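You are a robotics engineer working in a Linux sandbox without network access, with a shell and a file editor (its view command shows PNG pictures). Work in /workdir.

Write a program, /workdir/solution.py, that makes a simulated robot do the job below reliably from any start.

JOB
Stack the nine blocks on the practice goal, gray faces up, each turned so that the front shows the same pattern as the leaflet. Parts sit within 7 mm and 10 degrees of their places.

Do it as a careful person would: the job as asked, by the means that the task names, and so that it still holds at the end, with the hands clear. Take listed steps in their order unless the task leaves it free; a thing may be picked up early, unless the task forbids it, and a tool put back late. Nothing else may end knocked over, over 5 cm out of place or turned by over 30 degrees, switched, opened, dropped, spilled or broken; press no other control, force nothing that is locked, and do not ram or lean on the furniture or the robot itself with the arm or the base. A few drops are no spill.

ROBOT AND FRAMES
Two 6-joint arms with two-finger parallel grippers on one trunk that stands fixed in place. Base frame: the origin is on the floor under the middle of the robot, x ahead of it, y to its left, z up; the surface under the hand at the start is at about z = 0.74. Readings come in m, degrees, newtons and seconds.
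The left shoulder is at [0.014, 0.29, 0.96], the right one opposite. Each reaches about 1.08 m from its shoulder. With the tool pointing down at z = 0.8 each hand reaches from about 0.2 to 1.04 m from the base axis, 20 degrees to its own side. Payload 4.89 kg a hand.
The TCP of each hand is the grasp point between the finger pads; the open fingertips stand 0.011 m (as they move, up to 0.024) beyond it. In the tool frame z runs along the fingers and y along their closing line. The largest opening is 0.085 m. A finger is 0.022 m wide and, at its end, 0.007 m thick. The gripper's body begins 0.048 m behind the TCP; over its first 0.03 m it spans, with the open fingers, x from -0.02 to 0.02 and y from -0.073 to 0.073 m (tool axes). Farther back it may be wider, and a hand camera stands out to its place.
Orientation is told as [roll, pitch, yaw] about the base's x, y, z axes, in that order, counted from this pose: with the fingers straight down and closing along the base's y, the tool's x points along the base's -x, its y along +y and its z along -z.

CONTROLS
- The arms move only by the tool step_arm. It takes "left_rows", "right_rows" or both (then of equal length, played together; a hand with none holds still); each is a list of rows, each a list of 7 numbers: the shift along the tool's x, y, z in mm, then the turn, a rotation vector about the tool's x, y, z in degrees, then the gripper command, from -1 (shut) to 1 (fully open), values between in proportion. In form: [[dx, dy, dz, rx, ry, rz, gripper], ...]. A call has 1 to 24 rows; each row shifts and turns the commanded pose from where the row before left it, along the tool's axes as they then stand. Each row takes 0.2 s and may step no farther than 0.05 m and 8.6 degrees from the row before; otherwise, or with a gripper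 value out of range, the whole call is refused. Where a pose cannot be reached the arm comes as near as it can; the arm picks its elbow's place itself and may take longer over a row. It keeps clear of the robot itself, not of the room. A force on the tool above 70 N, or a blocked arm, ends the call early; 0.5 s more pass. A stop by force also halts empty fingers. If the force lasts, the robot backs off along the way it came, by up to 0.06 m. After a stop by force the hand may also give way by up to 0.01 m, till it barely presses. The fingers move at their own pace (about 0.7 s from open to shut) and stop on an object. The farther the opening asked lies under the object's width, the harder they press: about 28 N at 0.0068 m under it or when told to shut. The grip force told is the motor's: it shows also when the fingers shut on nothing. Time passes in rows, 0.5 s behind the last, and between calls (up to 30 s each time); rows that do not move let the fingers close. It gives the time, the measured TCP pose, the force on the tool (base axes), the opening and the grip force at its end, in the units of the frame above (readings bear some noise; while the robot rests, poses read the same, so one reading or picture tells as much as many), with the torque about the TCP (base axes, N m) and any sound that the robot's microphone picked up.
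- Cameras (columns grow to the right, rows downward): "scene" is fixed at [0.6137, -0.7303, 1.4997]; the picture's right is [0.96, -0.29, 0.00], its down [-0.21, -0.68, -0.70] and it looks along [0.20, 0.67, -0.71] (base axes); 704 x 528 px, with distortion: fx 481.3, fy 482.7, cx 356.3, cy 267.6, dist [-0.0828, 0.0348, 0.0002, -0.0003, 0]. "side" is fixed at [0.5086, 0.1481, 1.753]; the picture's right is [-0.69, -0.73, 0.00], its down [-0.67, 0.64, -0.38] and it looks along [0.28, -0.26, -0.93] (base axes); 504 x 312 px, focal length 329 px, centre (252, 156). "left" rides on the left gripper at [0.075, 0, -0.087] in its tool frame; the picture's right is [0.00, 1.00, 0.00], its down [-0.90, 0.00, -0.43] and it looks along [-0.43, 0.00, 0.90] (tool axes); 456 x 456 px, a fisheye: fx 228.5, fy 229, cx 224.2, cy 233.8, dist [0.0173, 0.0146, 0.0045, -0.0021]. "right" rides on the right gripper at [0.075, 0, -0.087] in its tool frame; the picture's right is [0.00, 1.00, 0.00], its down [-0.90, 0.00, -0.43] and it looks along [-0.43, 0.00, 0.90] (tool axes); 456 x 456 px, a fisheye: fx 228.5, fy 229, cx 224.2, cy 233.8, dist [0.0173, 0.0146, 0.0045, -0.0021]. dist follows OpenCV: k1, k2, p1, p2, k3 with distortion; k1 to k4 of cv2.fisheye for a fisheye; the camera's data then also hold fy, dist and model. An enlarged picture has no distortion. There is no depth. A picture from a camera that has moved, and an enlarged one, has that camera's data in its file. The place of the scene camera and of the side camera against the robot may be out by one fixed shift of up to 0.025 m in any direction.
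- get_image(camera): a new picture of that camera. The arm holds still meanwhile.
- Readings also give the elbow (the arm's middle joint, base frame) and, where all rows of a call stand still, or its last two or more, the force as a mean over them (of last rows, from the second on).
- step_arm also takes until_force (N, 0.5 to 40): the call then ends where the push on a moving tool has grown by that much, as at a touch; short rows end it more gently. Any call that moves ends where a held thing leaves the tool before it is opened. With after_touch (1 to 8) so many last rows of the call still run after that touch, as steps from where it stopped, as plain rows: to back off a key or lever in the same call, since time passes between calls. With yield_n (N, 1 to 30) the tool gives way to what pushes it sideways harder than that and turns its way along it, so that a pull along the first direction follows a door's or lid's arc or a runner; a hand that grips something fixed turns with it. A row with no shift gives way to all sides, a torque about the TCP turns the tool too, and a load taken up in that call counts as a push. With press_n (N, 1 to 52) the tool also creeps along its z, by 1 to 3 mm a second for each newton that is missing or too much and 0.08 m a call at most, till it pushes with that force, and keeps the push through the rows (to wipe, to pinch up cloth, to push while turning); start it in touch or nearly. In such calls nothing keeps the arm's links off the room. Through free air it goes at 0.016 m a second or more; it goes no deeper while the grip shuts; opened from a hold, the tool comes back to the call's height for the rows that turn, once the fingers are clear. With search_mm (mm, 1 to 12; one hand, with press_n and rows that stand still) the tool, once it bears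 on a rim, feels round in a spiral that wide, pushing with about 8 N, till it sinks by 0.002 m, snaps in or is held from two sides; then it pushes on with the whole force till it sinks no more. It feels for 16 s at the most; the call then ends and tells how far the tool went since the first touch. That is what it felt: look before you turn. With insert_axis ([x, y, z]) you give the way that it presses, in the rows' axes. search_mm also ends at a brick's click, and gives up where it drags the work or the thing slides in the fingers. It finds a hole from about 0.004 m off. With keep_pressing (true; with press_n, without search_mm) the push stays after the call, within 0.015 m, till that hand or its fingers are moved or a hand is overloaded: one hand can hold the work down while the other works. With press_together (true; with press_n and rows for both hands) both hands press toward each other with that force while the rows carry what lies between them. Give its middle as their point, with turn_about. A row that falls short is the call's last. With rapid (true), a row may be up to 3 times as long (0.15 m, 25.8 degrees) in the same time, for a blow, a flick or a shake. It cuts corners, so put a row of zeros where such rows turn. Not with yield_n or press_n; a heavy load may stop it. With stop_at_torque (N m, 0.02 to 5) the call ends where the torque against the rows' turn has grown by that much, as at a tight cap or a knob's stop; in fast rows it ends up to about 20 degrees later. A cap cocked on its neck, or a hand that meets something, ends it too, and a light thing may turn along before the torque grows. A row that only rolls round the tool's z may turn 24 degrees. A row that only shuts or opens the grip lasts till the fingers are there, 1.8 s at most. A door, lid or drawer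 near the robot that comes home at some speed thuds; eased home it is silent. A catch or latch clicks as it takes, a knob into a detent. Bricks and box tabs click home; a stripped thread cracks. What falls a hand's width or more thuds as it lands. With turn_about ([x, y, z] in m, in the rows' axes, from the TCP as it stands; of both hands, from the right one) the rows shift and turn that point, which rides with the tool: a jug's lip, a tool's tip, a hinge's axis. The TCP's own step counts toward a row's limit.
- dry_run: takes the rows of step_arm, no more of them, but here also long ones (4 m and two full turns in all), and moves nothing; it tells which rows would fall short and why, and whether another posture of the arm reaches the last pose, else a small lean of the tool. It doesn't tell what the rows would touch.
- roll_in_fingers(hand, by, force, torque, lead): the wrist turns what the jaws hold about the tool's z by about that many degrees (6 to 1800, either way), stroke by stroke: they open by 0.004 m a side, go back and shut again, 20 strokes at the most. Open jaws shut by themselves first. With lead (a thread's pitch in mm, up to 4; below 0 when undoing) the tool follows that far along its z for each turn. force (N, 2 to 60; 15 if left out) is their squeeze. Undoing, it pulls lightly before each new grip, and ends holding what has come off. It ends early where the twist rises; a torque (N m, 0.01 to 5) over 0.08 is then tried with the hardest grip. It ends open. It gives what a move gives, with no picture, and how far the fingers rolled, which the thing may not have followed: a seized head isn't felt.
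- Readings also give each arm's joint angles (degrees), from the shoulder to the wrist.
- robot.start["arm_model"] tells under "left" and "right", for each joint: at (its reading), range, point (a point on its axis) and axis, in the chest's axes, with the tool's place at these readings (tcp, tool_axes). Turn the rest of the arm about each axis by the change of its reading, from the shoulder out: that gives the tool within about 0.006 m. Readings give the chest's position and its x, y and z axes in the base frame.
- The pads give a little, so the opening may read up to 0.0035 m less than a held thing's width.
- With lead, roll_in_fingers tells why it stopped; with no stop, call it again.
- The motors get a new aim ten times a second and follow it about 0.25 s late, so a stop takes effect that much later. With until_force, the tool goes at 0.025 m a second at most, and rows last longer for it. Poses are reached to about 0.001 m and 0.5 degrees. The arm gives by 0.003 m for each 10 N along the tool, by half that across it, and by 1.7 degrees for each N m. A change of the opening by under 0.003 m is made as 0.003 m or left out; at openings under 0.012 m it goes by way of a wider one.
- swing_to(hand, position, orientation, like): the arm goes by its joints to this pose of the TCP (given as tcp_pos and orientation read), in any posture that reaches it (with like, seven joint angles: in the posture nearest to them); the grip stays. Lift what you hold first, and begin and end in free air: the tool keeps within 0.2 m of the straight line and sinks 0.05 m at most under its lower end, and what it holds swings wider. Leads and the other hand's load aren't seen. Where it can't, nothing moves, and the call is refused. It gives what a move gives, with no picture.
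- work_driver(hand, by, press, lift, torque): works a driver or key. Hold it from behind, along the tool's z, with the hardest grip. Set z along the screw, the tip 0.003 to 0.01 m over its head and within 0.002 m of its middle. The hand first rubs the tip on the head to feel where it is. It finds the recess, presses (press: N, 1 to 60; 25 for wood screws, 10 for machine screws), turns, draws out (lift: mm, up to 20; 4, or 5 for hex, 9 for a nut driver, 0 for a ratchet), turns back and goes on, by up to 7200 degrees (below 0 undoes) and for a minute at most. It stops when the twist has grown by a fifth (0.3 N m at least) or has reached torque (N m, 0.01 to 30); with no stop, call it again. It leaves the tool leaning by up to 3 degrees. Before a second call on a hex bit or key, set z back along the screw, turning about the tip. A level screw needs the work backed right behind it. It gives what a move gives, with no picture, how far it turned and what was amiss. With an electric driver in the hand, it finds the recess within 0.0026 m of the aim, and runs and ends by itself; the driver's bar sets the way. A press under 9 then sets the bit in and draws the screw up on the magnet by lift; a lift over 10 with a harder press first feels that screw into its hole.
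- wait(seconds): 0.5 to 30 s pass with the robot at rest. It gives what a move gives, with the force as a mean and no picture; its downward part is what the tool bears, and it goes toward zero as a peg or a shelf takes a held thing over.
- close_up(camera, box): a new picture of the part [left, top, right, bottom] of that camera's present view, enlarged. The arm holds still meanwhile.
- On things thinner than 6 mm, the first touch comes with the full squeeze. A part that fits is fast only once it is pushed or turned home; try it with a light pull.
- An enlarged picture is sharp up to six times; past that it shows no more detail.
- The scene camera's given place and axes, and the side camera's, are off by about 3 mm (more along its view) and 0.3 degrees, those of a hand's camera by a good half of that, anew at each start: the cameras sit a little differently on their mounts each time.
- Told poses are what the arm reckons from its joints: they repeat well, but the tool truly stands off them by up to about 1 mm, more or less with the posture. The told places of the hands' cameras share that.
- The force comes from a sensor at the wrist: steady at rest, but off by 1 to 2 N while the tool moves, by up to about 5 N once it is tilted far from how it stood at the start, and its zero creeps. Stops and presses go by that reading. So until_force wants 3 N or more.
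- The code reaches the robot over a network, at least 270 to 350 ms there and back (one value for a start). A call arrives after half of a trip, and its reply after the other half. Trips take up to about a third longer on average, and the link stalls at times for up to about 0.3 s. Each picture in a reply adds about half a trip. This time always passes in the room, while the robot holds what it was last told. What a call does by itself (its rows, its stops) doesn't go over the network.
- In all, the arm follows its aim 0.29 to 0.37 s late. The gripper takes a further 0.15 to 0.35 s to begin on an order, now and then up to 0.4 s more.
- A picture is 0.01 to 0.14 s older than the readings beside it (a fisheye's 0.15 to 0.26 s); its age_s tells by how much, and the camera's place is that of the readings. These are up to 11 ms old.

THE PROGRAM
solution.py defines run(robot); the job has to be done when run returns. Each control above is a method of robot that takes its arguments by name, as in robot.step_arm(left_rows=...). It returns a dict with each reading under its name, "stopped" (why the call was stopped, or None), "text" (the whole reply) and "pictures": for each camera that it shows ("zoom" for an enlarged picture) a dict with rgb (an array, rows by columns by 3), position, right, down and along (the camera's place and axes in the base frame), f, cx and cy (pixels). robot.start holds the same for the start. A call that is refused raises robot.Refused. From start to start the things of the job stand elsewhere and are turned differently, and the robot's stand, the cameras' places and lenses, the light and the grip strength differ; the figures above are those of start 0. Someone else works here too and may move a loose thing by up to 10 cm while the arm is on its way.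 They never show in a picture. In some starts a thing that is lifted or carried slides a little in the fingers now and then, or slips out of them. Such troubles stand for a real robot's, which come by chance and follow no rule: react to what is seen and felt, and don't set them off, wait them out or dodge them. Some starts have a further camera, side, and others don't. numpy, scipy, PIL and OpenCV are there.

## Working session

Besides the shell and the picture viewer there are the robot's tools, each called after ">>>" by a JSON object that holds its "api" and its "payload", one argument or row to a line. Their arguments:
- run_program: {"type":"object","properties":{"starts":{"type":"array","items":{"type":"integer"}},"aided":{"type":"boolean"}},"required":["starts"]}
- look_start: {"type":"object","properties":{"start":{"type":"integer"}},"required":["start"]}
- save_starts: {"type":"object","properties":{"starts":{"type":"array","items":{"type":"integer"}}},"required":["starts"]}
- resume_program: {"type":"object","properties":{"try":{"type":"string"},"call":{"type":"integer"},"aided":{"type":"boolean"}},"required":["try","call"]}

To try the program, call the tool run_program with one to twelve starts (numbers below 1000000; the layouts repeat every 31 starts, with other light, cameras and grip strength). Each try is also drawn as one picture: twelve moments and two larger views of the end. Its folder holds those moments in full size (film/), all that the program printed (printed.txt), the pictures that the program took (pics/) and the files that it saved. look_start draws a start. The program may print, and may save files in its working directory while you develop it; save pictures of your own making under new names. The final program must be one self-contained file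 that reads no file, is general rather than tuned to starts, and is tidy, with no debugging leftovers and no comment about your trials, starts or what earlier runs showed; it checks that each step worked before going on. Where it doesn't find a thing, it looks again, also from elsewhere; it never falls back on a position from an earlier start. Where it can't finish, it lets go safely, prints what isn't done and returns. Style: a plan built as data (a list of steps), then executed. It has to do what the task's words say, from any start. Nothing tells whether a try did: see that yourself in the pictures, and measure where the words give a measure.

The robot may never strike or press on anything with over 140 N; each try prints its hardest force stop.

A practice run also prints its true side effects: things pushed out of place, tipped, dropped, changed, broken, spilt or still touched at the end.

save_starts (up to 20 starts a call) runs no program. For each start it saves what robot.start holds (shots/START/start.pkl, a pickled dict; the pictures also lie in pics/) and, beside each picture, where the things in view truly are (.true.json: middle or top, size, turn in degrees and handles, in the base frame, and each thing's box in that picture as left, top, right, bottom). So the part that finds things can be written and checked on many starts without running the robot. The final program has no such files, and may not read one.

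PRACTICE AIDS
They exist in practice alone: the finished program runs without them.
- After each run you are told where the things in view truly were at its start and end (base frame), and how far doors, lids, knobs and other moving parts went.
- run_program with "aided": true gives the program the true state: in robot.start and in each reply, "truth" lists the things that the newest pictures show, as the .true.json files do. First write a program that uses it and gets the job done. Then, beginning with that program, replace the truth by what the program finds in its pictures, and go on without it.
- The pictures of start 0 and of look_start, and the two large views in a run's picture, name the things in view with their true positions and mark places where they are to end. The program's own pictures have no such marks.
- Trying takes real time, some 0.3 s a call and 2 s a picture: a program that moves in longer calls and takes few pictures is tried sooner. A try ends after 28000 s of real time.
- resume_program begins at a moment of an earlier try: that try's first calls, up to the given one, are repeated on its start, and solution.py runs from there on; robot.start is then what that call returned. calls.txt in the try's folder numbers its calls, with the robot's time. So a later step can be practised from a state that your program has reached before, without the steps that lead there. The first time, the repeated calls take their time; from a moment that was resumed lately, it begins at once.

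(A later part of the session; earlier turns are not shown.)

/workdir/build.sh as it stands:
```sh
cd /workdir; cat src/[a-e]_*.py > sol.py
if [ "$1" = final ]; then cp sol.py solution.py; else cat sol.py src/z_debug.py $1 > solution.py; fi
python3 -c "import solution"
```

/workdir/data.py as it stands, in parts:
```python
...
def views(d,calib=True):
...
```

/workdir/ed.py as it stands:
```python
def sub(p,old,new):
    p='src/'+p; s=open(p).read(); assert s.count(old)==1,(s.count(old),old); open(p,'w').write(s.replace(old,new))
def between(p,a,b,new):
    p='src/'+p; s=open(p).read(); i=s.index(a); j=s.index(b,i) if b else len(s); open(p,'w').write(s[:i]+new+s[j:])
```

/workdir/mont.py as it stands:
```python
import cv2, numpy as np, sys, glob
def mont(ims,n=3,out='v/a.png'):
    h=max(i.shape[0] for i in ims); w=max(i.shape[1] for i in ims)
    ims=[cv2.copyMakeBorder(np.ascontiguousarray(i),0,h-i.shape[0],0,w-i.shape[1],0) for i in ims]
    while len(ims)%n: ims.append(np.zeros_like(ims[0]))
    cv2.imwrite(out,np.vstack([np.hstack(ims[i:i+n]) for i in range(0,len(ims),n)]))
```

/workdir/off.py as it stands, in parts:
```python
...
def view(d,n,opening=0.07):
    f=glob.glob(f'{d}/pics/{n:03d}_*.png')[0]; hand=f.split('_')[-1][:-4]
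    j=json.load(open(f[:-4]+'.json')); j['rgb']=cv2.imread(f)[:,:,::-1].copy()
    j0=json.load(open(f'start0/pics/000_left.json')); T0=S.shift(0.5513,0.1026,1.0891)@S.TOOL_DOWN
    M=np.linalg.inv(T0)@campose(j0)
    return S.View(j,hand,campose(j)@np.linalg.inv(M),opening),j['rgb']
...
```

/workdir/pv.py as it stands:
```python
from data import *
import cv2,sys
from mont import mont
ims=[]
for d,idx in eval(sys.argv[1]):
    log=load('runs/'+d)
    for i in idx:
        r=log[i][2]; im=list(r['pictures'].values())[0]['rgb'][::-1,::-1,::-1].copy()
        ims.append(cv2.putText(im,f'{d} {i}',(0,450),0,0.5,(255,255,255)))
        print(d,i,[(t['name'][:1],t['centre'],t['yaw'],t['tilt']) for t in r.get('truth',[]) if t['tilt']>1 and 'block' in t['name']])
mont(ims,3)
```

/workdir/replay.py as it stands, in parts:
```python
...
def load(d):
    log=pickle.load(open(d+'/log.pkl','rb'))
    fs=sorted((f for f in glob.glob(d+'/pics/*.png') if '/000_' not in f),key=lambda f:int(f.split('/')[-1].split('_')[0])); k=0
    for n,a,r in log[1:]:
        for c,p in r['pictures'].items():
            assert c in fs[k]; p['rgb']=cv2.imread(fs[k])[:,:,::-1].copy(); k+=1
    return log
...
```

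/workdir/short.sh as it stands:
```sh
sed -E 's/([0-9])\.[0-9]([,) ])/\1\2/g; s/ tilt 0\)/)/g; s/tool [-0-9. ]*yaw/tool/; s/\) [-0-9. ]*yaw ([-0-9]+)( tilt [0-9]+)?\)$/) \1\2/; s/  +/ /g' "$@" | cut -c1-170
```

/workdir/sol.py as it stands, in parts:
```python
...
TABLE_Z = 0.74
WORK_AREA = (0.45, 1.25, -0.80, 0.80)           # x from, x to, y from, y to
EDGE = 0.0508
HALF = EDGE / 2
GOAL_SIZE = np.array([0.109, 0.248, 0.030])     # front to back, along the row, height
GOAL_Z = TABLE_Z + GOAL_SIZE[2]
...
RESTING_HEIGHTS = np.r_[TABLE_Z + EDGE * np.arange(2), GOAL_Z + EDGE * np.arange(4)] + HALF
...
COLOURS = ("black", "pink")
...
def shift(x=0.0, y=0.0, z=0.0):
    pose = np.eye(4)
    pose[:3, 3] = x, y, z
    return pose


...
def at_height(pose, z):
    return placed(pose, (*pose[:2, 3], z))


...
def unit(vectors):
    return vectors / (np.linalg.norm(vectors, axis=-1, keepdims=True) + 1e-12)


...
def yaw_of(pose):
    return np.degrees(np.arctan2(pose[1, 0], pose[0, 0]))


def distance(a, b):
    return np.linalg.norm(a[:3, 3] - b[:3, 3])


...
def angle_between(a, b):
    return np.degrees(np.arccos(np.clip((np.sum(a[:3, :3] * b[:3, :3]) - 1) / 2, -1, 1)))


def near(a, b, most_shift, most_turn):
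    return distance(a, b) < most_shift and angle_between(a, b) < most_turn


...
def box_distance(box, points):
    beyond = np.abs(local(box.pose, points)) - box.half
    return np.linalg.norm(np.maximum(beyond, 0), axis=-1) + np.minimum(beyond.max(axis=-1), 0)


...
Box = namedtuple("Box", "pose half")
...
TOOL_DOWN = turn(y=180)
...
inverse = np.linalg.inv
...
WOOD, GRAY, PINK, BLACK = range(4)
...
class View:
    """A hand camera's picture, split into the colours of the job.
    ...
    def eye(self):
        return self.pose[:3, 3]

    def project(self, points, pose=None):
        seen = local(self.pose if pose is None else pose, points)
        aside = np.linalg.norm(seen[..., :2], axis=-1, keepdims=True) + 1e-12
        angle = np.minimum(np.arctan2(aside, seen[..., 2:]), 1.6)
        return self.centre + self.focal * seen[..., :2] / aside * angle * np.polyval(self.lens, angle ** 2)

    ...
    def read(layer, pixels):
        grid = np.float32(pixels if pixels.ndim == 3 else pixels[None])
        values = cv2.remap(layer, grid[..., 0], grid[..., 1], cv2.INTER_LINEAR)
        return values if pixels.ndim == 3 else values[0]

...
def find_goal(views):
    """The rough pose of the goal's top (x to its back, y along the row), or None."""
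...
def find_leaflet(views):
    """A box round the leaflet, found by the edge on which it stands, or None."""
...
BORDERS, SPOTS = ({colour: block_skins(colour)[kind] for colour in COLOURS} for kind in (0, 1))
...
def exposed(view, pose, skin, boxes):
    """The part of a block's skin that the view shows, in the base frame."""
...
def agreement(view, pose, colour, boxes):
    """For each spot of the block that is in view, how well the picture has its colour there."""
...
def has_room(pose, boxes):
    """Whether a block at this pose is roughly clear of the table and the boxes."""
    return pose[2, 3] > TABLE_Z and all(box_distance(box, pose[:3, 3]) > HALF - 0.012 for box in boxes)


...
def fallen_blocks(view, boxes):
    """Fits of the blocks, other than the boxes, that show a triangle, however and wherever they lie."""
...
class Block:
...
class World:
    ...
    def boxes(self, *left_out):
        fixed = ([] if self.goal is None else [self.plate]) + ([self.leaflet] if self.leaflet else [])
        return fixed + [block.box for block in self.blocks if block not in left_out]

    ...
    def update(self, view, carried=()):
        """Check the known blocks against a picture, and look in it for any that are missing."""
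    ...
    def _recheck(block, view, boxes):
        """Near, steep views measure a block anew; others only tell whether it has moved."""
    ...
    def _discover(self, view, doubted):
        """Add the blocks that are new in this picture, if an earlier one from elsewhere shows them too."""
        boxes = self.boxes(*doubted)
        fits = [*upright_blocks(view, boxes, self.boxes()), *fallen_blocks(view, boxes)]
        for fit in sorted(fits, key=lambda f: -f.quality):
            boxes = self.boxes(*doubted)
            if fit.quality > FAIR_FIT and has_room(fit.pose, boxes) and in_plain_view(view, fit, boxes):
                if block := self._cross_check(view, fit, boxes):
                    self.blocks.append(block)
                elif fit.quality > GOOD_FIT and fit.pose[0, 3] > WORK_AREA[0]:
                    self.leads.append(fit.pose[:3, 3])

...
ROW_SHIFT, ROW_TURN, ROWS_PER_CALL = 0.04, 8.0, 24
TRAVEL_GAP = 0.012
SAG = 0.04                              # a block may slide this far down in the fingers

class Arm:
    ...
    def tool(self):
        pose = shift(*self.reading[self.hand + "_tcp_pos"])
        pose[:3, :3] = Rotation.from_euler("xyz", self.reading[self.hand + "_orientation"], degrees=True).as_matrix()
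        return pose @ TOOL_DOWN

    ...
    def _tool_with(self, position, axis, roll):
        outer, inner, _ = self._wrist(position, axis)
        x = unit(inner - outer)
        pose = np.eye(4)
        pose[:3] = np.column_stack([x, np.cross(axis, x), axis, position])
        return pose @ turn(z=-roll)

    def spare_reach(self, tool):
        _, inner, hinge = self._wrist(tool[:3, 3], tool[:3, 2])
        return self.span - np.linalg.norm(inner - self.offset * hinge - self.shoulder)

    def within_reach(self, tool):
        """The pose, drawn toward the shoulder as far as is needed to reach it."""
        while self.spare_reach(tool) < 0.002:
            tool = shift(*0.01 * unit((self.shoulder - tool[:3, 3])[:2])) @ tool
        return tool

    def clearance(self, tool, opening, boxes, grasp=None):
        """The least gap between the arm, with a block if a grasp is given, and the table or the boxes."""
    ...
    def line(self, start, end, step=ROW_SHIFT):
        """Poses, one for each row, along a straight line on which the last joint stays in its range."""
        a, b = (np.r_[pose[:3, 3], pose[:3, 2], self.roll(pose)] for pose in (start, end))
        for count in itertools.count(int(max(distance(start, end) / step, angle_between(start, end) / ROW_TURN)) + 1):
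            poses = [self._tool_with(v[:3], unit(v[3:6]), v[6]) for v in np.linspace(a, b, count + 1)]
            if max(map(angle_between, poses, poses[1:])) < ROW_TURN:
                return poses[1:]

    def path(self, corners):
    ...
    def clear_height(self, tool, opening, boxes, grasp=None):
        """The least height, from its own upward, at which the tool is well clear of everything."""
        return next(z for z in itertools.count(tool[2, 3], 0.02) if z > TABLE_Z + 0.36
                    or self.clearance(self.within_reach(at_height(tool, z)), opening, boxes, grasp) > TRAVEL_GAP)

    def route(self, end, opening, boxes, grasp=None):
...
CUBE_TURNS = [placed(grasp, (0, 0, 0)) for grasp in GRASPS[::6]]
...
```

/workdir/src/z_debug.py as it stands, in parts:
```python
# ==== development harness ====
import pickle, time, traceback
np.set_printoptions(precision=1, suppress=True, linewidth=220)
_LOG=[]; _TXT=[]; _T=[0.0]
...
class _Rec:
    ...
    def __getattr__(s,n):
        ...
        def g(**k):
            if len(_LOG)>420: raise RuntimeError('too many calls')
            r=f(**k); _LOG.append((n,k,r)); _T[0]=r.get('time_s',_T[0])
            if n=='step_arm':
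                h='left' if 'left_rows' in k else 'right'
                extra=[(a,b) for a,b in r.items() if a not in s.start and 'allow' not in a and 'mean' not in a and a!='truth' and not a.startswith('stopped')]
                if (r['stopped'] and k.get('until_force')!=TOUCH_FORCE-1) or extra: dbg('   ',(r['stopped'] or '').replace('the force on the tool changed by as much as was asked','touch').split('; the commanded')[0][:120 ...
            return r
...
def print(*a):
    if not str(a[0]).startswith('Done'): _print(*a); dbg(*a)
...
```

```bash
cd /workdir && ls -la --time-style=full-iso runs/ | tail -12; ls -la --time-style=full-iso runs/011_start15 runs/011_start16 | head -40; ls runs/011_start15/* | tail
```

```text
drwxr-xr-x  4 agent agent 4096 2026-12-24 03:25:48.941651305 +0000 010_start10
drwxr-xr-x  4 agent agent 4096 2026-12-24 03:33:27.525630710 +0000 010_start12
drwxr-xr-x  4 agent agent 4096 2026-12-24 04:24:40.981492685 +0000 010_start13
drwxr-xr-x  4 agent agent 4096 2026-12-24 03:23:00.989658847 +0000 010_start6
drwxr-xr-x  4 agent agent 4096 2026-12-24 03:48:08.817591132 +0000 010_start7
drwxr-xr-x  4 agent agent 4096 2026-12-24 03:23:06.209658613 +0000 010_start9
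drwxr-xr-x  4 agent agent 4096 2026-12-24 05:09:24.629372165 +0000 011_start12
drwxr-xr-x  4 agent agent 4096 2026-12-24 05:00:59.505394850 +0000 011_start13
drwxr-xr-x  4 agent agent 4096 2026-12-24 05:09:49.769371036 +0000 011_start14
drwxr-xr-x  4 agent agent 4096 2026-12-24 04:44:01.277440577 +0000 011_start15
drwxr-xr-x  4 agent agent 4096 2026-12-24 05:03:58.437386814 +0000 011_start16
drwxr-xr-x  4 agent agent 4096 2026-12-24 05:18:20.453348102 +0000 011_start7
runs/011_start15:
total 96
drwxr-xr-x  4 agent agent  4096 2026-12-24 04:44:01.277440577 +0000 .
drwxr-xr-x 40 agent agent  4096 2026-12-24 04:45:26.021436771 +0000 ..
drwxr-xr-x  2 agent agent 12288 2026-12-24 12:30:41.240183130 +0000 .link
drwxr-xr-x  2 agent agent  4096 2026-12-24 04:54:15.644560933 +0000 pics
-rw-r--r--  1 agent agent   134 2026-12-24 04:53:04.561416179 +0000 printed.txt
-rw-r--r--  1 agent agent 69490 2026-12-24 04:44:00.619984820 +0000 solution.py

runs/011_start16:
total 2336
drwxr-xr-x  4 agent agent    4096 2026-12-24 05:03:58.437386814 +0000 .
drwxr-xr-x 40 agent agent    4096 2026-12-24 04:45:26.021436771 +0000 ..
-rw-r--r--  1 agent agent    6106 1970-01-01 00:00:00.000000000 +0000 calls.txt
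-rw-r--r--  1 agent agent    6557 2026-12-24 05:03:11.499250331 +0000 dbg.txt
drwxr-xr-x  2 agent agent    4096 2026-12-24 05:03:58.333386819 +0000 film
-rw-r--r--  1 agent agent 1296022 1970-01-01 00:00:00.000000000 +0000 film.png
-rw-r--r--  1 agent agent  975133 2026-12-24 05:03:11.533388920 +0000 log.pkl
drwxr-xr-x  2 agent agent   12288 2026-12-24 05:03:06.024374440 +0000 pics
-rw-r--r--  1 agent agent     389 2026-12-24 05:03:11.497388922 +0000 printed.txt
-rw-r--r--  1 agent agent   69490 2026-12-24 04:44:05.756595562 +0000 solution.py
165_left.json
165_left.png
167_left.json
167_left.png
169_left.json
169_left.png
171_left.json
171_left.png
174_right.json
174_right.png
```

```bash
cd /workdir && cat runs/011_start15/printed.txt; ls -la --time-style=full-iso runs/011_start15/pics | tail -12; cat runs/011_start15/pics/174_right.json; ps aux | head -20
```

```text
A black block slipped out of the right hand.
A black block slipped out of the right hand.
A black block slipped out of the left hand.
-rw-r--r-- 1 agent agent    275 1970-01-01 00:00:00.000000000 +0000 162_left.json
-rw-r--r-- 1 agent agent 306134 1970-01-01 00:00:00.000000000 +0000 162_left.png
-rw-r--r-- 1 agent agent    272 1970-01-01 00:00:00.000000000 +0000 165_left.json
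-rw-r--r-- 1 agent agent 308886 1970-01-01 00:00:00.000000000 +0000 165_left.png
-rw-r--r-- 1 agent agent    271 1970-01-01 00:00:00.000000000 +0000 167_left.json
-rw-r--r-- 1 agent agent 283983 1970-01-01 00:00:00.000000000 +0000 167_left.png
-rw-r--r-- 1 agent agent    275 1970-01-01 00:00:00.000000000 +0000 169_left.json
-rw-r--r-- 1 agent agent 285499 1970-01-01 00:00:00.000000000 +0000 169_left.png
-rw-r--r-- 1 agent agent    277 1970-01-01 00:00:00.000000000 +0000 171_left.json
-rw-r--r-- 1 agent agent 293456 1970-01-01 00:00:00.000000000 +0000 171_left.png
-rw-r--r-- 1 agent agent    273 1970-01-01 00:00:00.000000000 +0000 174_right.json
-rw-r--r-- 1 agent agent 279816 1970-01-01 00:00:00.000000000 +0000 174_right.png
{"position": [0.6456, -0.2798, 1.0453], "right": [0.0004, 1.0, -0.0025], "down": [0.7628, 0.0012, 0.6467], "along": [0.6467, -0.0022, -0.7628], "f": 228.5, "cx": 224.2, "cy": 233.8, "fy": 229.0, "dist": [0.0173, 0.0146, 0.0045, -0.0021], "model": "fisheye", "age_s": 0.227}USER       PID %CPU %MEM    VSZ   RSS TTY      STAT START   TIME COMMAND
root         1  0.3  0.3  65376 13324 ?        S<Ll 01:22   2:09 /process_api --firecracker-init --addr 0.0.0.0:2024 --max-ws-buffer-size 32768 --block-local-connections --log-vsock-port 5002 --control-vsock-port 5001 --listen-vsock-port 2024 --tcp-readiness-only --auth-required
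root         2  0.0  0.0      0     0 ?        S    01:22   0:00 [kthreadd]
root         3  0.0  0.0      0     0 ?        S    01:22   0:00 [pool_workqueue_release]
root         4  0.0  0.0      0     0 ?        I<   01:22   0:00 [kworker/R-rcu_gp]
root         5  0.0  0.0      0     0 ?        I<   01:22   0:00 [kworker/R-sync_wq]
root         6  0.0  0.0      0     0 ?        I<   01:22   0:00 [kworker/R-kvfree_rcu_reclaim]
root         7  0.0  0.0      0     0 ?        I<   01:22   0:00 [kworker/R-slub_flushwq]
root         8  0.0  0.0      0     0 ?        I<   01:22   0:00 [kworker/R-netns]
root        10  0.0  0.0      0     0 ?        I<   01:22   0:00 [kworker/0:0H-kblockd]
root        13  0.0  0.0      0     0 ?        I<   01:22   0:00 [kworker/R-mm_percpu_wq]
root        14  0.0  0.0      0     0 ?        S    01:22   0:00 [ksoftirqd/0]
root        15  0.0  0.0      0     0 ?        I    01:22   0:02 [rcu_preempt]
root        16  0.0  0.0      0     0 ?        S    01:22   0:00 [rcu_exp_par_gp_kthread_worker/0]
root        17  0.0  0.0      0     0 ?        S    01:22   0:00 [rcu_exp_gp_kthread_worker]
root        18  0.0  0.0      0     0 ?        S    01:22   0:01 [migration/0]
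root        19  0.0  0.0      0     0 ?        I<   01:22   0:00 [kworker/R-vmap_drain]
root        20  0.0  0.0      0     0 ?        I<   01:22   0:00 [kworker/R-vmap_drain_helpers]
root        21  0.0  0.0      0     0 ?        S    01:22   0:00 [cpuhp/0]
root        22  0.0  0.0      0     0 ?        S    01:22   0:00 [cpuhp/1]
```

```bash
cd /workdir && cat > t18.py <<'E'
import faulthandler,sys,json,glob
faulthandler.dump_traceback_later(60,exit=True)
from sol import *
from PIL import Image
def mk(p,opening):
    d=json.load(open(p[:-4]+'.json')); d['rgb']=np.array(Image.open(p).convert('RGB'))
    cam=np.eye(4); cam[:3]=np.column_stack([d[k] for k in ('right','down','along','position')])
    m=np.eye(4); m[:3]=np.column_stack([[0,1,0],[-0.9015,0,-0.4327],[-0.4327,0,0.9015],[0.075,0,-0.087]])
    return View(d,p.split('_')[-1][:-4],cam@inverse(m),opening)
for op in (0.0853,0.0852,0.0851,0.085,0.0849,0.0854,0.0855):
    v=mk('runs/011_start15/pics/174_right.png',op)
    print(op,len(list(fallen_blocks(v,[]))),flush=True)
E
python3 t18.py
```

```text
0.0853 21
0.0852 21
0.0851 21
0.085 21
0.0849 21
0.0854 21
0.0855 21
```

```bash
cd /workdir && cat > t18.py <<'E'
import faulthandler,sys,json,glob,pickle
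faulthandler.dump_traceback_later(400,exit=True)
from sol import *
from PIL import Image
np.set_printoptions(precision=3,suppress=True,linewidth=200)
def mk(p,opening):
    d=json.load(open(p[:-4]+'.json')); d['rgb']=np.array(Image.open(p).convert('RGB'))
    cam=np.eye(4); cam[:3]=np.column_stack([d[k] for k in ('right','down','along','position')])
    m=np.eye(4); m[:3]=np.column_stack([[0,1,0],[-0.9015,0,-0.4327],[-0.4327,0,0.9015],[0.075,0,-0.087]])
    return View(d,p.split('_')[-1][:-4],cam@inverse(m),opening)
ps=[p for p in sorted(glob.glob('runs/011_start15/pics/*.png')) if '000_' not in p]
for p in ps[-14:]:
    v=mk(p,0.085); print(p[-14:],v.tool[:3,3],round(yaw_of(v.tool@TOOL_DOWN)),v.tool[:3,2])
w=World(); first=[mk(p,0.085) for p in ps[:2]]
w.goal,w.leaflet=find_goal(first),find_leaflet(first)
for p in ps[-10:]:
    w.update(mk(p,0.085)); print(p[-14:],len(w.blocks),np.array(w.leads)); w.leads=[]
E
python3 t18.py
```

```text
/130_right.png [ 0.792 -0.202  0.922] 45 [ 0.125  0.118 -0.985]
/133_right.png [ 0.811 -0.182  0.834] -38 [-0.002 -0.002 -1.   ]
/135_right.png [ 0.811 -0.182  0.77 ] -38 [-0.002 -0.002 -1.   ]
/143_right.png [ 0.857 -0.105  0.918] -83 [-0.002  0.005 -1.   ]
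/145_right.png [ 0.817 -0.302  0.918] -45 [ 0.119 -0.129 -0.985]
s/149_left.png [0.941 0.22  0.833] 130 [ 0.32  -0.391 -0.863]
s/151_left.png [0.942 0.22  0.769] 130 [ 0.321 -0.391 -0.863]
s/159_left.png [0.893 0.026 0.977] 104 [ 0.123 -0.468 -0.875]
s/162_left.png [0.877 0.21  1.127] -45 [ 0.124 -0.121 -0.985]
s/165_left.png [0.85  0.185 1.128] 45 [ 0.124  0.117 -0.985]
s/167_left.png [0.74  0.28  0.979] 0 [ 0.257 -0.006 -0.966]
s/169_left.png [0.703 0.317 1.366] 15 [ 0.167  0.044 -0.985]
s/171_left.png [0.62  0.324 1.366] 105 [-0.04   0.161 -0.986]
/174_right.png [ 0.74 -0.28  0.98] 0 [ 0.253 -0.003 -0.968]
/145_right.png 0 [[ 0.961 -0.337  0.765]
 [ 0.96  -0.336  0.766]
 [ 0.96  -0.336  0.767]
 [ 0.836 -0.315  0.766]]
s/149_left.png 0 [[0.946 0.219 0.765]
 [0.869 0.079 0.798]
 [0.869 0.079 0.798]
 [0.868 0.076 0.795]]
s/151_left.png 0 [[0.946 0.219 0.765]]
s/159_left.png 0 [[ 0.966 -0.34   0.765]
 [ 0.964 -0.33   0.774]
 [ 1.043  0.156  0.945]
 [ 1.042  0.156  0.946]]
s/162_left.png 1 [[0.935 0.342 0.765]
 [0.76  0.18  0.765]
 [0.777 0.295 0.765]
 [0.936 0.341 0.765]]
s/165_left.png 2 [[0.939 0.336 0.765]
 [0.764 0.176 0.765]
 [0.781 0.29  0.765]
 [1.034 0.217 1.007]
 [0.927 0.321 0.793]]
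s/167_left.png 6 []
s/169_left.png 6 []
s/171_left.png 6 []
/174_right.png 8 []
```

```bash
cd /workdir && for s in 12 13 16; do sh short.sh runs/011_start$s/dbg.txt | grep -v -e 'result \[[-0. ]*\] 0' -e final -e 'travel failed' -e 'set_down failed' -e slipped| tail -n +10; echo; done; cat data.py
```

```text
[32 108s] MOVE black (764,-351,765 yaw 78) right tool -12) -> (864,-123,795 yaw 179) 89
[47 139s] MOVE black (859,-398,765 yaw 4) right tool -85) -> (864,-176,795 yaw -0) -90
[50 147s] still_there failed
[50 147s] pick failed
[54 159s] + new black (911,-403,765 yaw 10) True
[54 159s] MOVE black (911,-403,765 yaw 10) right tool -79) -> (864,-176,795 yaw -0) -90
[69 193s] MOVE black (699,-446,765 yaw 80) right tool -9) -> (864,-70,795 yaw -0) -90
[84 224s] MOVE black (857,287,765 yaw 104) left tool 14) -> (730,-60,765 yaw 90) 0
[100 261s] MOVE black (730,-59,765 yaw 89) right tool -0) -> (864,-229,795 yaw 179) 89
[109 286s] INJECTED at [0.7863, -0.1359, 0.8542]
[114 296s] + new black (767,-116,764 yaw 111) True
[114 296s] MOVE black (767,-116,764 yaw 111) right tool 21) -> (864,-229,795 yaw 179) 89
[122 318s] INJECTED at [0.8319, -0.199, 0.9138]
[128 332s] + new black (694,-187,765 yaw 126) True
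[128 332s] MOVE black (694,-187,765 yaw 126) right tool 36) -> (864,-229,795 yaw 179) 89
[136 358s] [0.8266, -0.2299, 0.9144] 0.0708 [-0, 0, 0.6] [('heard', 'thud')]
[137 360s] INJECTED at [0.8266, -0.23, 0.9144]
[162 433s] + new black (697,-126,765 yaw 10 tilt 90) True
[162 433s] MOVE black (955,61,765 yaw -178) left tool 1 tilt 15) -> (730,-20,765 yaw 135) -45 tilt 15
[177 468s] MOVE black (729,-20,765 yaw 134) right tool 44) -> (864,-229,795 yaw 179) 89
[193 506s] - gone black (697,-125,765 yaw 10 tilt 90)
[195 513s] + new black (697,-125,765 yaw 106 tilt 90) True
[195 513s] MOVE pink (727,82,765 yaw -18) right tool 72) -> (864,-123,846 yaw -90) -0
[210 548s] MOVE pink (863,-476,765 yaw 98) right tool -81) -> (864,-176,846 yaw 89) -90
[218 567s] INJECTED at [0.8629, -0.3039, 0.9141]
[225 582s] + new pink (848,-362,765 yaw -38 tilt 90) True
[225 582s] MOVE pink (876,48,765 yaw -103) right tool -103 tilt 15) -> (864,-176,846 yaw 89) 89 tilt 15
[241 624s] MOVE pink (897,156,765 yaw -42) left tool -42 tilt 30) -> (864,-123,897 yaw -0) -0 tilt 30
[257 666s] MOVE pink (849,-364,765 yaw -55 tilt 90) right tool -81 tilt 45) -> (750,-420,765 yaw 135) -45 tilt 45
[273 710s] MOVE pink (750,-420,765 yaw 135) right tool 45) -> (864,-176,897 yaw 179) 89
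[288 745s] MOVE black (698,-125,765 yaw 84 tilt 90) left tool -78 tilt 45) -> (650,-40,765 yaw 90) -90 tilt 45
[293 763s] still_there failed
[295 767s] pick failed
[306 804s] + new black (697,-125,765 yaw 113 tilt 90) True
[306 804s] MOVE black (697,-125,765 yaw 113 tilt 90) right tool -79 tilt 45) -> (730,-220,765 yaw -0) -0 tilt 45
[320 839s] result [ 0. -0 0. ] 180.0
[320 839s] MOVE black (730,-220,765 yaw 90) right tool -0) -> (864,-150,947 yaw 89) -0
[338 877s] goal (864,-150,770 yaw -0) [array([1, 1, 3.3]), array([-0, -1, -0. ])] (1125,103,863 yaw -3 tilt 27)

[23 74s] MOVE black (678,-227,765 yaw 80) right tool -9) -> (815,25,795 yaw -179) 90
[39 110s] MOVE black (774,-189,765 yaw -29) right tool 60) -> (815,-26,795 yaw 0) 90
[41 114s] still_there failed
[41 114s] pick failed
[43 121s] + new black (706,-173,765 yaw -29) True
[43 121s] MOVE black (706,-173,765 yaw -29) right tool 60) -> (815,-26,795 yaw 0) 90
[51 141s] grasp [ 0 -0. 15.6] change [ 0 0 10. ] 0 q 0.12 0.92
[58 153s] MOVE black (871,176,765 yaw 167) left tool 77) -> (815,78,795 yaw 0) -89
[75 193s] MOVE black (743,-323,765 yaw 88) right tool -2) -> (815,-79,795 yaw -179) 90
[84 217s] INJECTED at [0.7878, -0.1805, 0.8545]
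[89 227s] + new black (787,-179,765 yaw 147) True
[89 227s] MOVE black (787,-179,765 yaw 147) right tool 57) -> (815,-79,795 yaw -179) 90
[97 248s] INJECTED at [0.8155, -0.0919, 0.8547]
[103 262s] + new black (805,-119,795 yaw 164) True
[103 262s] MOVE black (805,-119,795 yaw 164) right tool 74) -> (815,-79,795 yaw -179) 90
[119 298s] MOVE pink (872,253,765 yaw -86) left tool 3) -> (815,25,846 yaw -89) 0
[127 320s] [0.8389, 0.1249, 0.9131] 0.0707 [0, -0, 0.1] [('heard', 'thud')]
[128 322s] INJECTED at [0.8388, 0.1244, 0.9133]
[133 330s] + new pink (886,161,765 yaw 1 tilt 90) True
[133 330s] MOVE pink (713,185,765 yaw -90) right tool 89) -> (815,25,846 yaw -89) 90
[143 358s] INJECTED at [0.7437, 0.1374, 0.9141]
[149 372s] + new pink (680,178,765 yaw -36) True
[149 372s] MOVE pink (680,178,765 yaw -36) right tool 53) -> (815,25,846 yaw -89) 0
[165 413s] MOVE pink (718,262,765 yaw 0) left tool 0) -> (815,-26,846 yaw 90) 90
[182 452s] MOVE pink (887,-330,765 yaw -157) right tool -67 tilt 15) -> (815,25,897 yaw 0) 90 tilt 15
[192 481s] grasp [1 0 9.5] change [1 1 2.2] 0 q 0.89 0.89
[199 493s] MOVE pink (886,161,765 yaw -28 tilt 90) left tool 77 tilt 45) -> (690,160,765 yaw -0) -0 tilt 45
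[215 531s] result [0 0. 0. ] 180.0
[215 531s] MOVE pink (690,160,765 yaw 90) right tool -0) -> (815,-26,897 yaw -179) 90
[232 571s] MOVE black (781,418,765 yaw -164) left tool 15 tilt 15) -> (815,-0,947 yaw 90) -89 tilt 15
[253 623s] goal (815,-0,770 yaw 0) [array([-0, 1, 0.3]), array([-1, -0, 3. ])] (1071,198,863 yaw -16 tilt 27)

[23 76s] MOVE black (775,-240,765 yaw -152) right tool 27) -> (814,26,795 yaw -179) 0
[32 98s] grasp [ 0. 0 13.3] change [-0 0 7.5] 1 q 0.44 0.96
[39 111s] MOVE black (638,-197,765 yaw 0) left tool -89) -> (814,-26,795 yaw 0) -89
[55 149s] MOVE black (883,232,765 yaw -27) left tool 62) -> (814,78,795 yaw 0) 90
[65 172s] grasp [0 0 9.5] change [0 0 4.7] 0 q 0.18 0.82
[70 182s] MOVE black (725,-342,765 yaw 95) right tool 5) -> (814,-79,795 yaw -179) 90
[79 206s] INJECTED at [0.7824, -0.1824, 0.854]
[84 217s] + new black (781,-177,765 yaw 153) True
[84 217s] MOVE black (781,-177,765 yaw 153) right tool 63) -> (814,-79,795 yaw -179) 90
[92 238s] INJECTED at [0.8154, -0.0915, 0.8547]
[97 250s] + new black (830,-213,765 yaw -24 tilt 90) True
[97 250s] MOVE black (878,438,765 yaw 97) left tool -82) -> (590,180,765 yaw 135) -45
[113 288s] MOVE black (589,180,765 yaw 135) right tool 45) -> (814,-79,795 yaw -179) 90
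[121 313s] [0.791, -0.0618, 0.9139] 0.0698 [-0, 0, -0.4] [('heard', 'thud')]
[122 315s] INJECTED at [0.7911, -0.0615, 0.914]
[141 373s] + new black (663,-169,765 yaw -156 tilt 90) True
[141 373s] MOVE black (663,-169,765 yaw -156 tilt 90) right tool -12 tilt 45) -> (650,-300,765 yaw -0) -0 tilt 45
[156 410s] result [0 0 0. ] 180.0
[156 410s] MOVE black (650,-299,765 yaw 90) right tool -0) -> (814,-79,795 yaw -179) 90
[164 429s] INJECTED at [0.786, -0.1299, 0.8549]
[169 440s] + new black (757,-167,765 yaw 151) True
[169 440s] MOVE black (757,-167,765 yaw 151) right tool 61) -> (814,-79,795 yaw -179) 90
[175 457s] stopped in row 4 (right hand): the held thing left the tool [0.7564, -0.1678, 0.8343] 0.0378 [0, 0, -0.5] 
[178 460s] + new black (756,-167,765 yaw 151) True
[178 460s] MOVE black (756,-167,765 yaw 151) right tool 61) -> (814,-79,795 yaw -179) 90
[193 490s] MOVE pink (682,182,765 yaw -97) left tool -7) -> (814,26,846 yaw -89) 0
[208 525s] MOVE pink (903,-329,765 yaw -44) right tool -44) -> (814,-26,846 yaw 90) 90
[225 565s] MOVE pink (795,223,765 yaw -60) left tool -60) -> (814,26,897 yaw 0) 0
[241 603s] MOVE pink (850,365,765 yaw -84) left tool 5 tilt 15) -> (814,-26,897 yaw -179) -89 tilt 15
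[257 639s] MOVE black (830,-212,765 yaw -24 tilt 90) right tool 65 tilt 45) -> (710,-180,765 yaw -90) 0 tilt 45
[260 650s] still_there failed
[260 650s] pick failed
[262 656s] + new black (830,-213,765 yaw 142 tilt 90) True
[262 656s] MOVE black (830,-213,765 yaw 142 tilt 90) right tool -114 tilt 45) -> (710,-180,765 yaw 135) -45 tilt 45
[276 692s] MOVE black (709,-180,765 yaw 135) right tool 45 tilt 15) -> (814,-0,947 yaw 90) 0 tilt 15
[294 733s] goal (814,-0,770 yaw 0) [array([0, 2, 1.6]), array([ 0, 1, -0.9])] (1067,223,863 yaw -3 tilt 27)

import numpy as np, glob, pickle, os
import sol as S
from replay import load
from scipy.spatial.transform import Rotation
np.set_printoptions(precision=2,suppress=True,linewidth=200)
def tool(r,h):
    p=S.shift(*r[h+'_tcp_pos']); p[:3,:3]=Rotation.from_euler('xyz',r[h+'_orientation'],degrees=True).as_matrix(); return p@S.TOOL_DOWN
def truth(r): return [(t['name'].split()[0],S.shift(*t['centre'])@S.turn(z=t['yaw']),t['tilt']) for t in r.get('truth',[]) if 'block' in t['name']]
def views(d,calib=True):
    log=load(d); rd=log[0][2]; items=[]
    for i,(n,k,r) in enumerate(log):
        if 'left_tcp_pos' in r: rd=r
        if n=='get_image': h=k['camera']; items.append((i,r,h,tool(rd,h),rd[h+'_width']))
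    first=[S.View(r['pictures'][h],h,t,w) for i,r,h,t,w in items[:6]]
    goal,mounts,met=S.fit_goal(first,S.find_goal(first[:2]),[])
    for i,r,h,t,w in items:
        v=S.View(r['pictures'][h],h,t,w); v.pose=v.told_pose@mounts[h]; v.i=i; v.w=w; v.truth=truth(r); v.rgb=r['pictures'][h]['rgb']; v.goal=goal
        yield v
```

```bash
cd /workdir && python3 pv.py "(('011_start7',(278,)),('011_start12',(193,293)),('011_start16',(260,)),('011_start14',(138,262)))"
```

```text
011_start7 278 [('b', [0.231, -0.285, 0.029], 66.0, 90), ('b', [0.63, 0.081, 0.765], 135.0, 90)]
011_start12 193 [('b', [0.698, -0.126, 0.765], 11.0, 90)]
011_start12 293 [('b', [0.698, -0.126, 0.765], 11.0, 90)]
011_start16 260 [('b', [0.83, -0.214, 0.765], -115.0, 90)]
011_start14 138 [('b', [0.589, -0.125, 0.765], -27.0, 90), ('b', [0.791, 0.017, 0.767], -174.0, 4)]
011_start14 262 [('b', [0.781, 0.014, 0.767], 174.0, 90)]
```

View /workdir/v/a.png

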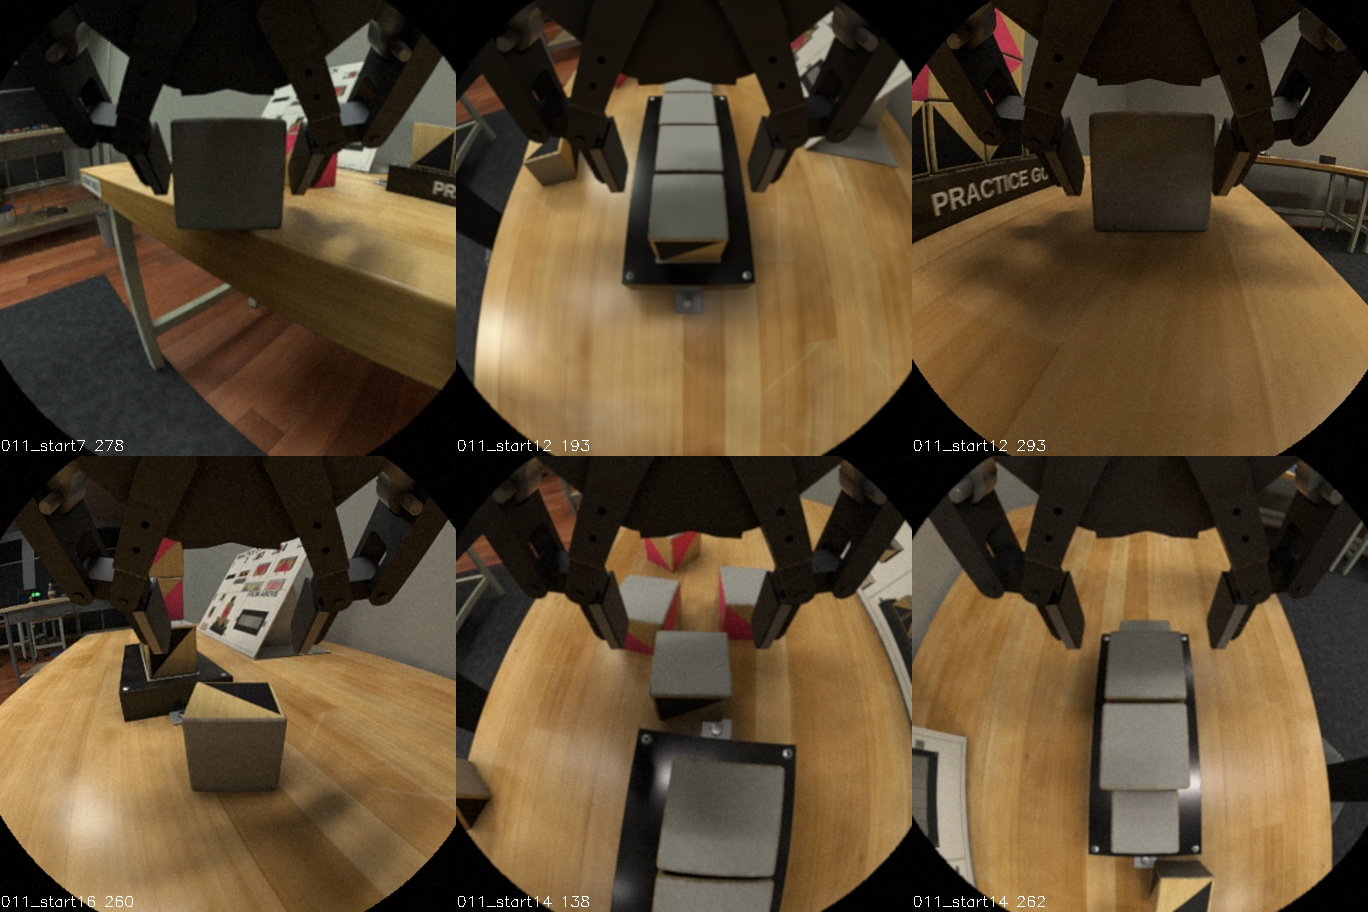

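```bash
cd /workdir && cp -r src v/src_011 && cat > e1.py <<'E'
from ed import *
sub('d_arm.py','''        while self.spare_reach(tool) < 0.002:
            tool = shift(*0.01 * unit((self.shoulder - tool[:3, 3])[:2])) @ tool
        return tool
''','''        inward = unit((self.shoulder - tool[:3, 3])[:2])
        poses = (shift(*way * inward) @ tool for way in np.arange(0, 0.4, 0.01))
        return next((pose for pose in poses if self.spare_reach(pose) >= 0.002), tool)
''')
sub('d_arm.py','''        for count in itertools.count(int(max(distance(start, end) / step, angle_between(start, end) / ROW_TURN)) + 1):
            poses = [self._tool_with(v[:3], unit(v[3:6]), v[6]) for v in np.linspace(a, b, count + 1)]
            if max(map(angle_between, poses, poses[1:])) < ROW_TURN:
                return poses[1:]
''','''        fewest = int(max(distance(start, end) / step, angle_between(start, end) / ROW_TURN)) + 1
        for count in range(fewest, fewest + 80):
            poses = [self._tool_with(v[:3], unit(v[3:6]), v[6]) for v in np.linspace(a, b, count + 1)]
            if max(map(angle_between, poses, poses[1:])) < ROW_TURN:
                break
        return poses[1:]
''')
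sub('d_arm.py','''        return next(z for z in itertools.count(tool[2, 3], 0.02) if z > TABLE_Z + 0.36
                    or self.clearance(self.within_reach(at_height(tool, z)), opening, boxes, grasp) > TRAVEL_GAP)
''','''        heights = (z for z in np.arange(tool[2, 3], TRAVEL_CEILING, 0.02)
                   if self.clearance(self.within_reach(at_height(tool, z)), opening, boxes, grasp) > TRAVEL_GAP)
        return next(heights, max(tool[2, 3], TRAVEL_CEILING))
''')
sub('d_arm.py','TRAVEL_GAP = 0.012\n','TRAVEL_GAP, TRAVEL_CEILING = 0.012, TABLE_Z + 0.37\n')
sub('b_vision.py','''    """Whether a block at this pose is roughly clear of the table and the boxes."""
    return pose[2, 3] > TABLE_Z and all(box_distance(box, pose[:3, 3]) > HALF - 0.012 for box in boxes)
''','''    """Whether a block at this pose is between the table and the stack's top, and roughly clear of the boxes."""
    middle = pose[:3, 3]
    return TABLE_Z < middle[2] < RESTING_HEIGHTS[-1] + HALF and all(
        box_distance(box, middle) > HALF - 0.012 for box in boxes)
''')
sub('c_world.py','''fit.pose[0, 3] > WORK_AREA[0]:''','''fit.pose[0, 3] > WORK_AREA[0] and fit.pose[2, 3] < GOAL_Z + EDGE:''')
sub('z_debug.py','''            if len(_LOG)>420: raise RuntimeError('too many calls')
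''','''            if len(_LOG)>420: raise RuntimeError('too many calls')
            faulthandler.dump_traceback_later(900,exit=True,file=_HANG)
''')
sub('z_debug.py','import pickle, time, traceback\n','import pickle, time, traceback, faulthandler\n_HANG=open("hang.txt","w")\n')
E
python3 e1.py && sh build.sh && cat > t19.py <<'E'
from data import *
from sol import *
for d,idx in (('011_start7',(276,278,)),('011_start12',(193,291,293)),('011_start16',(260,))):
    for v in views('runs/'+d):
        if v.i in idx:
            for c,p,t in v.truth:
                if t>80 and p[2,3]>0.7:
                    best=max(((p@w) for w in CUBE_TURNS if abs(w[2,2])<0.1),key=lambda q:(agreement(v,q,c,[])-0.3).sum())
                    for n in ((1,0,0),(-1,0,0),(0,1,0),(0,-1,0)):
                        n=p[:3,:3]@n; pt=p[:3,3]+HALF*n+np.array([[0,0,.01],[0,0,-.01]])
                        if n@unit(v.eye-pt[0])>0.3:
                            px=v.project(pt); print(d,v.i,v.read(v.share,px).ravel(),v.read(v.signal,px)[:,:2].ravel(),v.read(v.rgb,px).ravel())
E
python3 t19.py; python3 -c "import cv2;print(cv2.__version__)"; nproc
```

```text
011_start7 276 [0.1  0.89 0.   0.   0.22 0.8  0.   0.  ] [0.37 0.13 0.38 0.12] [53 52 45 56 54 46]
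011_start7 278 [0.81 0.   0.   0.19 1.   0.25 0.   0.  ] [ 0.32 -0.09  0.38  0.02] [32 30 20 37 37 28]
011_start12 193 [1.   0.   0.   0.   0.02 0.   0.   0.98] [ 0.59 -0.68  0.17 -0.29] [95 67 30 26 17  3]
011_start12 193 [1. 0. 0. 0. 1. 0. 0. 0.] [ 0.5  -0.3   0.39 -0.27] [76 59 36 59 46 27]
011_start12 291 [1. 0. 0. 0. 1. 0. 0. 0.] [ 0.5  -0.09  0.42 -0.1 ] [65 53 36 55 44 29]
011_start12 293 [1.   0.   0.   0.   0.69 0.42 0.   0.  ] [ 0.42 -0.15  0.44  0.06] [45 32 21 45 38 27]
011_start16 260 [1. 0. 0. 0. 1. 0. 0. 0.] [ 0.44 -0.16  0.37 -0.16] [67 54 38 55 45 30]
4.12.0
2
```

```bash
cd /workdir && cat t17.py replay.py
```

```text
from data import *
import sys,time
def periods(d):
    cur=[];known={}
    for v in views(d):
        if any(S.distance(p,q)>0.003 and S.distance(p,q)<0.04 for _,p,_ in v.truth for u in cur for _,q,_ in u.truth) or len({tuple(np.round(p[:3,3],2)) for u in cur+[v] for _,p,_ in u.truth})>9:
            yield cur; cur=[]
        if abs(v.w-S.EDGE)<0.005:
            if cur: yield cur
            cur=[]; continue
        cur.append(v)
        if len(cur)==10: yield cur; cur=[]
    if cur: yield cur
def check(w,T):
    out=[]
    for b in w.blocks:
        c,p,t=min(T,key=lambda x:S.distance(x[1],b.pose)); e=S.distance(p,b.pose)*1000
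        tilt=np.degrees(np.arccos(min(1,abs(b.pose[2,2])))); a=S.angle_between(p,b.pose) if t<1 else abs(tilt-min(t,180-t))
        if e>3.5 or (b.certain and (c!=b.colour or a>4)): out.append(f'BAD {b.colour[0]}{np.round(b.pose[:3,3]*1000)} e{e:.0f} a{a:.0f} t{t}')
    for c,p,t in T:
        if not any(S.distance(p,b.pose)<0.01 for b in w.blocks) and min(S.distance(p,v.pose) for v in P)<0.35: out.append(f'miss {c[0]}{np.round(p[:3,3]*1000).astype(int)} t{t}')
    return out
if __name__=='__main__':
  for d in sys.argv[1:]:
    n=0
    for k,P in enumerate(periods(d)):
        if k==0: leaf=S.find_leaflet(P[:2]); P=P[:6]
        if len(P)<7: continue
        n+=1
        if n>5: break
        T={tuple(np.round(p[:3,3],2)):(c,p,t) for v in P for c,p,t in v.truth}.values()
        w=S.World(); w.goal=P[0].goal; w.leaflet=leaf; t0=time.time()
        for v in P: w.update(v)
        print(d[5:],P[0].i,P[-1].i,len(P),'found',len(w.blocks),'certain',sum(b.certain for b in w.blocks),'of',len(T),'tumbled',sum(5<t<175 for _,_,t in T),f'{time.time()-t0:.0f}s',*check(w,list(T)),flush=True)
import pickle, glob, cv2, sys, numpy as np
def load(d):
    log=pickle.load(open(d+'/log.pkl','rb'))
    fs=sorted((f for f in glob.glob(d+'/pics/*.png') if '/000_' not in f),key=lambda f:int(f.split('/')[-1].split('_')[0])); k=0
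    for n,a,r in log[1:]:
        for c,p in r['pictures'].items():
            assert c in fs[k]; p['rgb']=cv2.imread(fs[k])[:,:,::-1].copy(); k+=1
    return log
class End(BaseException): pass
class Replay:
    replay=True
    class Refused(Exception): pass
    def __init__(s,d,upto=10**9): s.log=load(d); s.start=s.log[0][2]; s.i=0; s.upto=upto
    def __getattr__(s,n):
        def f(**k):
            s.i+=1
            if s.i>=len(s.log) or s.i>s.upto or s.log[s.i][0]!=n or set(k)!=set(s.log[s.i][1]): raise End(f'replay ends at {s.i}')
            return s.log[s.i][2]
        return f
def replay(d,upto=10**9):
    import solution as S
    S._LOG.clear(); S._TXT.clear(); S._STAT.clear(); r=Replay(d,upto)
    try: S.run(r)
    except End as e: print(e)
    return S,S._JOB[-1],r
def sheet(d,a=0,b=10**9,size=228,n=8,out='v/a.png'):
    from mont import mont
    ims=[cv2.putText(cv2.resize(p['rgb'],(size,size),interpolation=cv2.INTER_AREA)[::-1,::-1,::-1].copy(),f'{i}{c[0]}',(0,size-6),0,0.5,(255,255,255)) for i,(_,_,r) in enumerate(load(d)) if a<=i<=b and i for c,p in r['pictures'].items()]
    mont(ims,min(n,len(ims)),out)
if __name__=='__main__':
    S,j,r=replay(sys.argv[1]); print("\n".join(S._TXT))
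```

```bash
cd /workdir && cat > t20.py <<'E'
# recheck of tumbled blocks at their true poses: how often confirmed / doubted
from data import *
from sol import *
import sys,collections
C=collections.Counter()
for d in sys.argv[1:]:
    V=[v for v in views(d) if abs(v.w-EDGE)>0.005]
    items=collections.defaultdict(list)
    for v in V:
        for c,p,t in v.truth:
            if 88<t<92 and p[2,3]>0.7: items[(c,*np.round(p[:3,3],3))].append((v,p))
    for (c,*_),L in items.items():
        p=L[0][1]
        def bx(v): return [Box(q,np.full(3,HALF)) for _,q,_ in v.truth if distance(p,q)>0.02]+[Box(v.goal@shift(z=-0.015),GOAL_SIZE/2)]
        best=max(((p@w) for w in CUBE_TURNS if abs(w[2,2])<0.1),key=lambda q:sum((agreement(v,q,c,bx(v))-0.3).sum() for v,_ in L[:40]))
        for v,_ in L:
            if distance(v.pose,best)>0.3 or len(exposed(v,best,BORDERS[c],bx(v)).points)<27: continue
            b=Block(best,c); b.votes[:]=-20; b.votes[COLOURS.index(c),0]=0
            World._recheck(b,v,bx(v))
            k='ok' if b.last_view else 'doubt' if b.doubts else 'none'
            if not near(b.pose,best,0.004,4): k='moved'
            C[k,distance(v.pose,best)<0.2]+=1
            if k in('doubt','moved'): print(d[5:],v.i,k,round(distance(v.pose,best),2),end='; ')
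print(sorted(C.items()))
E
python3 t20.py runs/011_start{7,12,13,14,16}
cat > e1.py <<'E'
from ed import *
between('b_vision.py','    share = view.read(view.share, view.project(spots.points))\n','\n\ndef pattern_votes','''    pixels = view.project(spots.points)
    share, gray = view.read(view.share, pixels), spots.paints == GRAY
    shaded = gray & (distance(pose, view.tool) < EDGE)
    tinted_by_table = gray & (spots.normals[:, 2] < 0.5) & (view.read(view.signal, pixels)[:, GRAY] > -0.2)
    return np.maximum(share[np.arange(len(share)), spots.paints] + shaded * share[:, BLACK], 0.85 * tinted_by_table)
''')
E
python3 e1.py && sh build.sh && python3 t20.py runs/011_start{7,12,13,14,16}
```

```text
011_start7 182 doubt 0.26; 011_start7 278 doubt 0.12; 011_start12 180 doubt 0.17; 011_start12 182 doubt 0.11; 011_start12 195 doubt 0.26; 011_start12 210 doubt 0.25; 011_start12 293 doubt 0.12; 011_start12 298 doubt 0.26; 011_start12 300 doubt 0.26; 011_start13 154 doubt 0.27; 011_start14 217 doubt 0.24; 011_start14 270 doubt 0.12; [(('doubt', np.False_), 7), (('doubt', np.True_), 5), (('none', np.False_), 10), (('none', np.True_), 5), (('ok', np.False_), 29), (('ok', np.True_), 25)]
[(('none', np.False_), 1), (('none', np.True_), 3), (('ok', np.False_), 45), (('ok', np.True_), 32)]
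```

```bash
cd /workdir && (OMP_NUM_THREADS=1 timeout 560 python3 t17.py runs/010_start{7,12,13} > v/o1.txt 2>&1 &) ; OMP_NUM_THREADS=1 timeout 560 python3 t17.py runs/011_start{7,12,14,16} ; cat v/o1.txt
```

```text
011_start7 119 142 10 found 8 certain 8 of 9 tumbled 1 27s
011_start7 145 165 9 found 6 certain 6 of 9 tumbled 1 22s miss b[864 -74 795] t0 miss b[ 865 -127  795] t0
011_start7 172 192 10 found 7 certain 7 of 9 tumbled 2 25s
011_start7 195 216 10 found 7 certain 7 of 9 tumbled 2 26s miss b[822 186 765] t90
011_start7 239 262 10 found 8 certain 8 of 9 tumbled 2 26s
011_start12 140 162 10 found 9 certain 9 of 9 tumbled 1 30s
011_start12 288 308 9 found 3 certain 3 of 9 tumbled 1 20s miss b[ 865 -124  795] t0 miss p[ 865 -123  897] t0 miss p[ 865 -124  846] t0 miss p[ 865 -177  897] t0 miss p[ 865 -176  846] t0 miss b[ 866 -176  795] t0
011_start14 110 126 8 found 9 certain 9 of 9 tumbled 1 15s
011_start14 152 173 10 found 7 certain 7 of 9 tumbled 2 24s BAD b[ 815. -175.  797.] e4 a2 t0 miss b[781  14 767] t90
011_start14 175 196 10 found 8 certain 8 of 9 tumbled 2 26s
011_start16 125 145 10 found 9 certain 9 of 9 tumbled 2 21s
011_start16 167 182 7 found 5 certain 5 of 9 tumbled 1 14s miss b[815  79 795] t0
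010_start7 224 246 10 found 9 certain 9 of 9 tumbled 2 18s
010_start7 248 271 10 found 9 certain 9 of 9 tumbled 2 16s
010_start7 295 317 10 found 9 certain 9 of 9 tumbled 2 15s BAD b[867. -76. 793.] e2 a179 t0
010_start7 319 341 10 found 9 certain 9 of 9 tumbled 2 19s BAD b[865. -77. 795.] e3 a178 t0
010_start7 360 382 10 found 6 certain 6 of 9 tumbled 2 24s miss b[868 -76 795] t0 miss p[864 -74 846] t0 miss b[ 864 -127  795] t0
010_start12 136 152 8 found 8 certain 8 of 9 tumbled 2 20s
010_start12 258 276 10 found 2 certain 2 of 9 tumbled 2 17s miss b[ 866 -126  795] t0 miss p[ 865 -123  897] t0 miss p[ 866 -124  846] t0 miss p[ 864 -177  846] t0 miss b[ 865 -177  795] t0
010_start12 278 296 10 found 0 certain 0 of 9 tumbled 2 17s miss b[ 865 -229  795] t0 miss b[ 866 -126  795] t0 miss p[ 866 -124  846] t0 miss p[ 771 -400  765] t90 miss p[ 864 -177  846] t0 miss b[ 865 -177  795] t0
010_start12 298 316 10 found 0 certain 0 of 9 tumbled 2 16s miss b[ 865 -229  795] t0 miss b[ 866 -126  795] t0 miss p[ 866 -124  846] t0 miss p[ 771 -400  765] t90 miss p[ 864 -177  846] t0 miss b[ 865 -177  795] t0
010_start12 318 336 10 found 1 certain 1 of 9 tumbled 2 16s miss b[ 865 -229  795] t0 miss b[ 866 -126  795] t0 miss p[ 866 -124  846] t0 miss p[ 864 -177  846] t0 miss b[ 865 -177  795] t0
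010_start13 105 127 10 found 8 certain 8 of 9 tumbled 1 25s miss b[812  79 795] t0
010_start13 129 152 10 found 8 certain 8 of 9 tumbled 1 24s miss b[812  79 795] t0
010_start13 154 177 10 found 7 certain 7 of 9 tumbled 1 24s miss b[815  27 795] t0 miss b[812  79 795] t0
```

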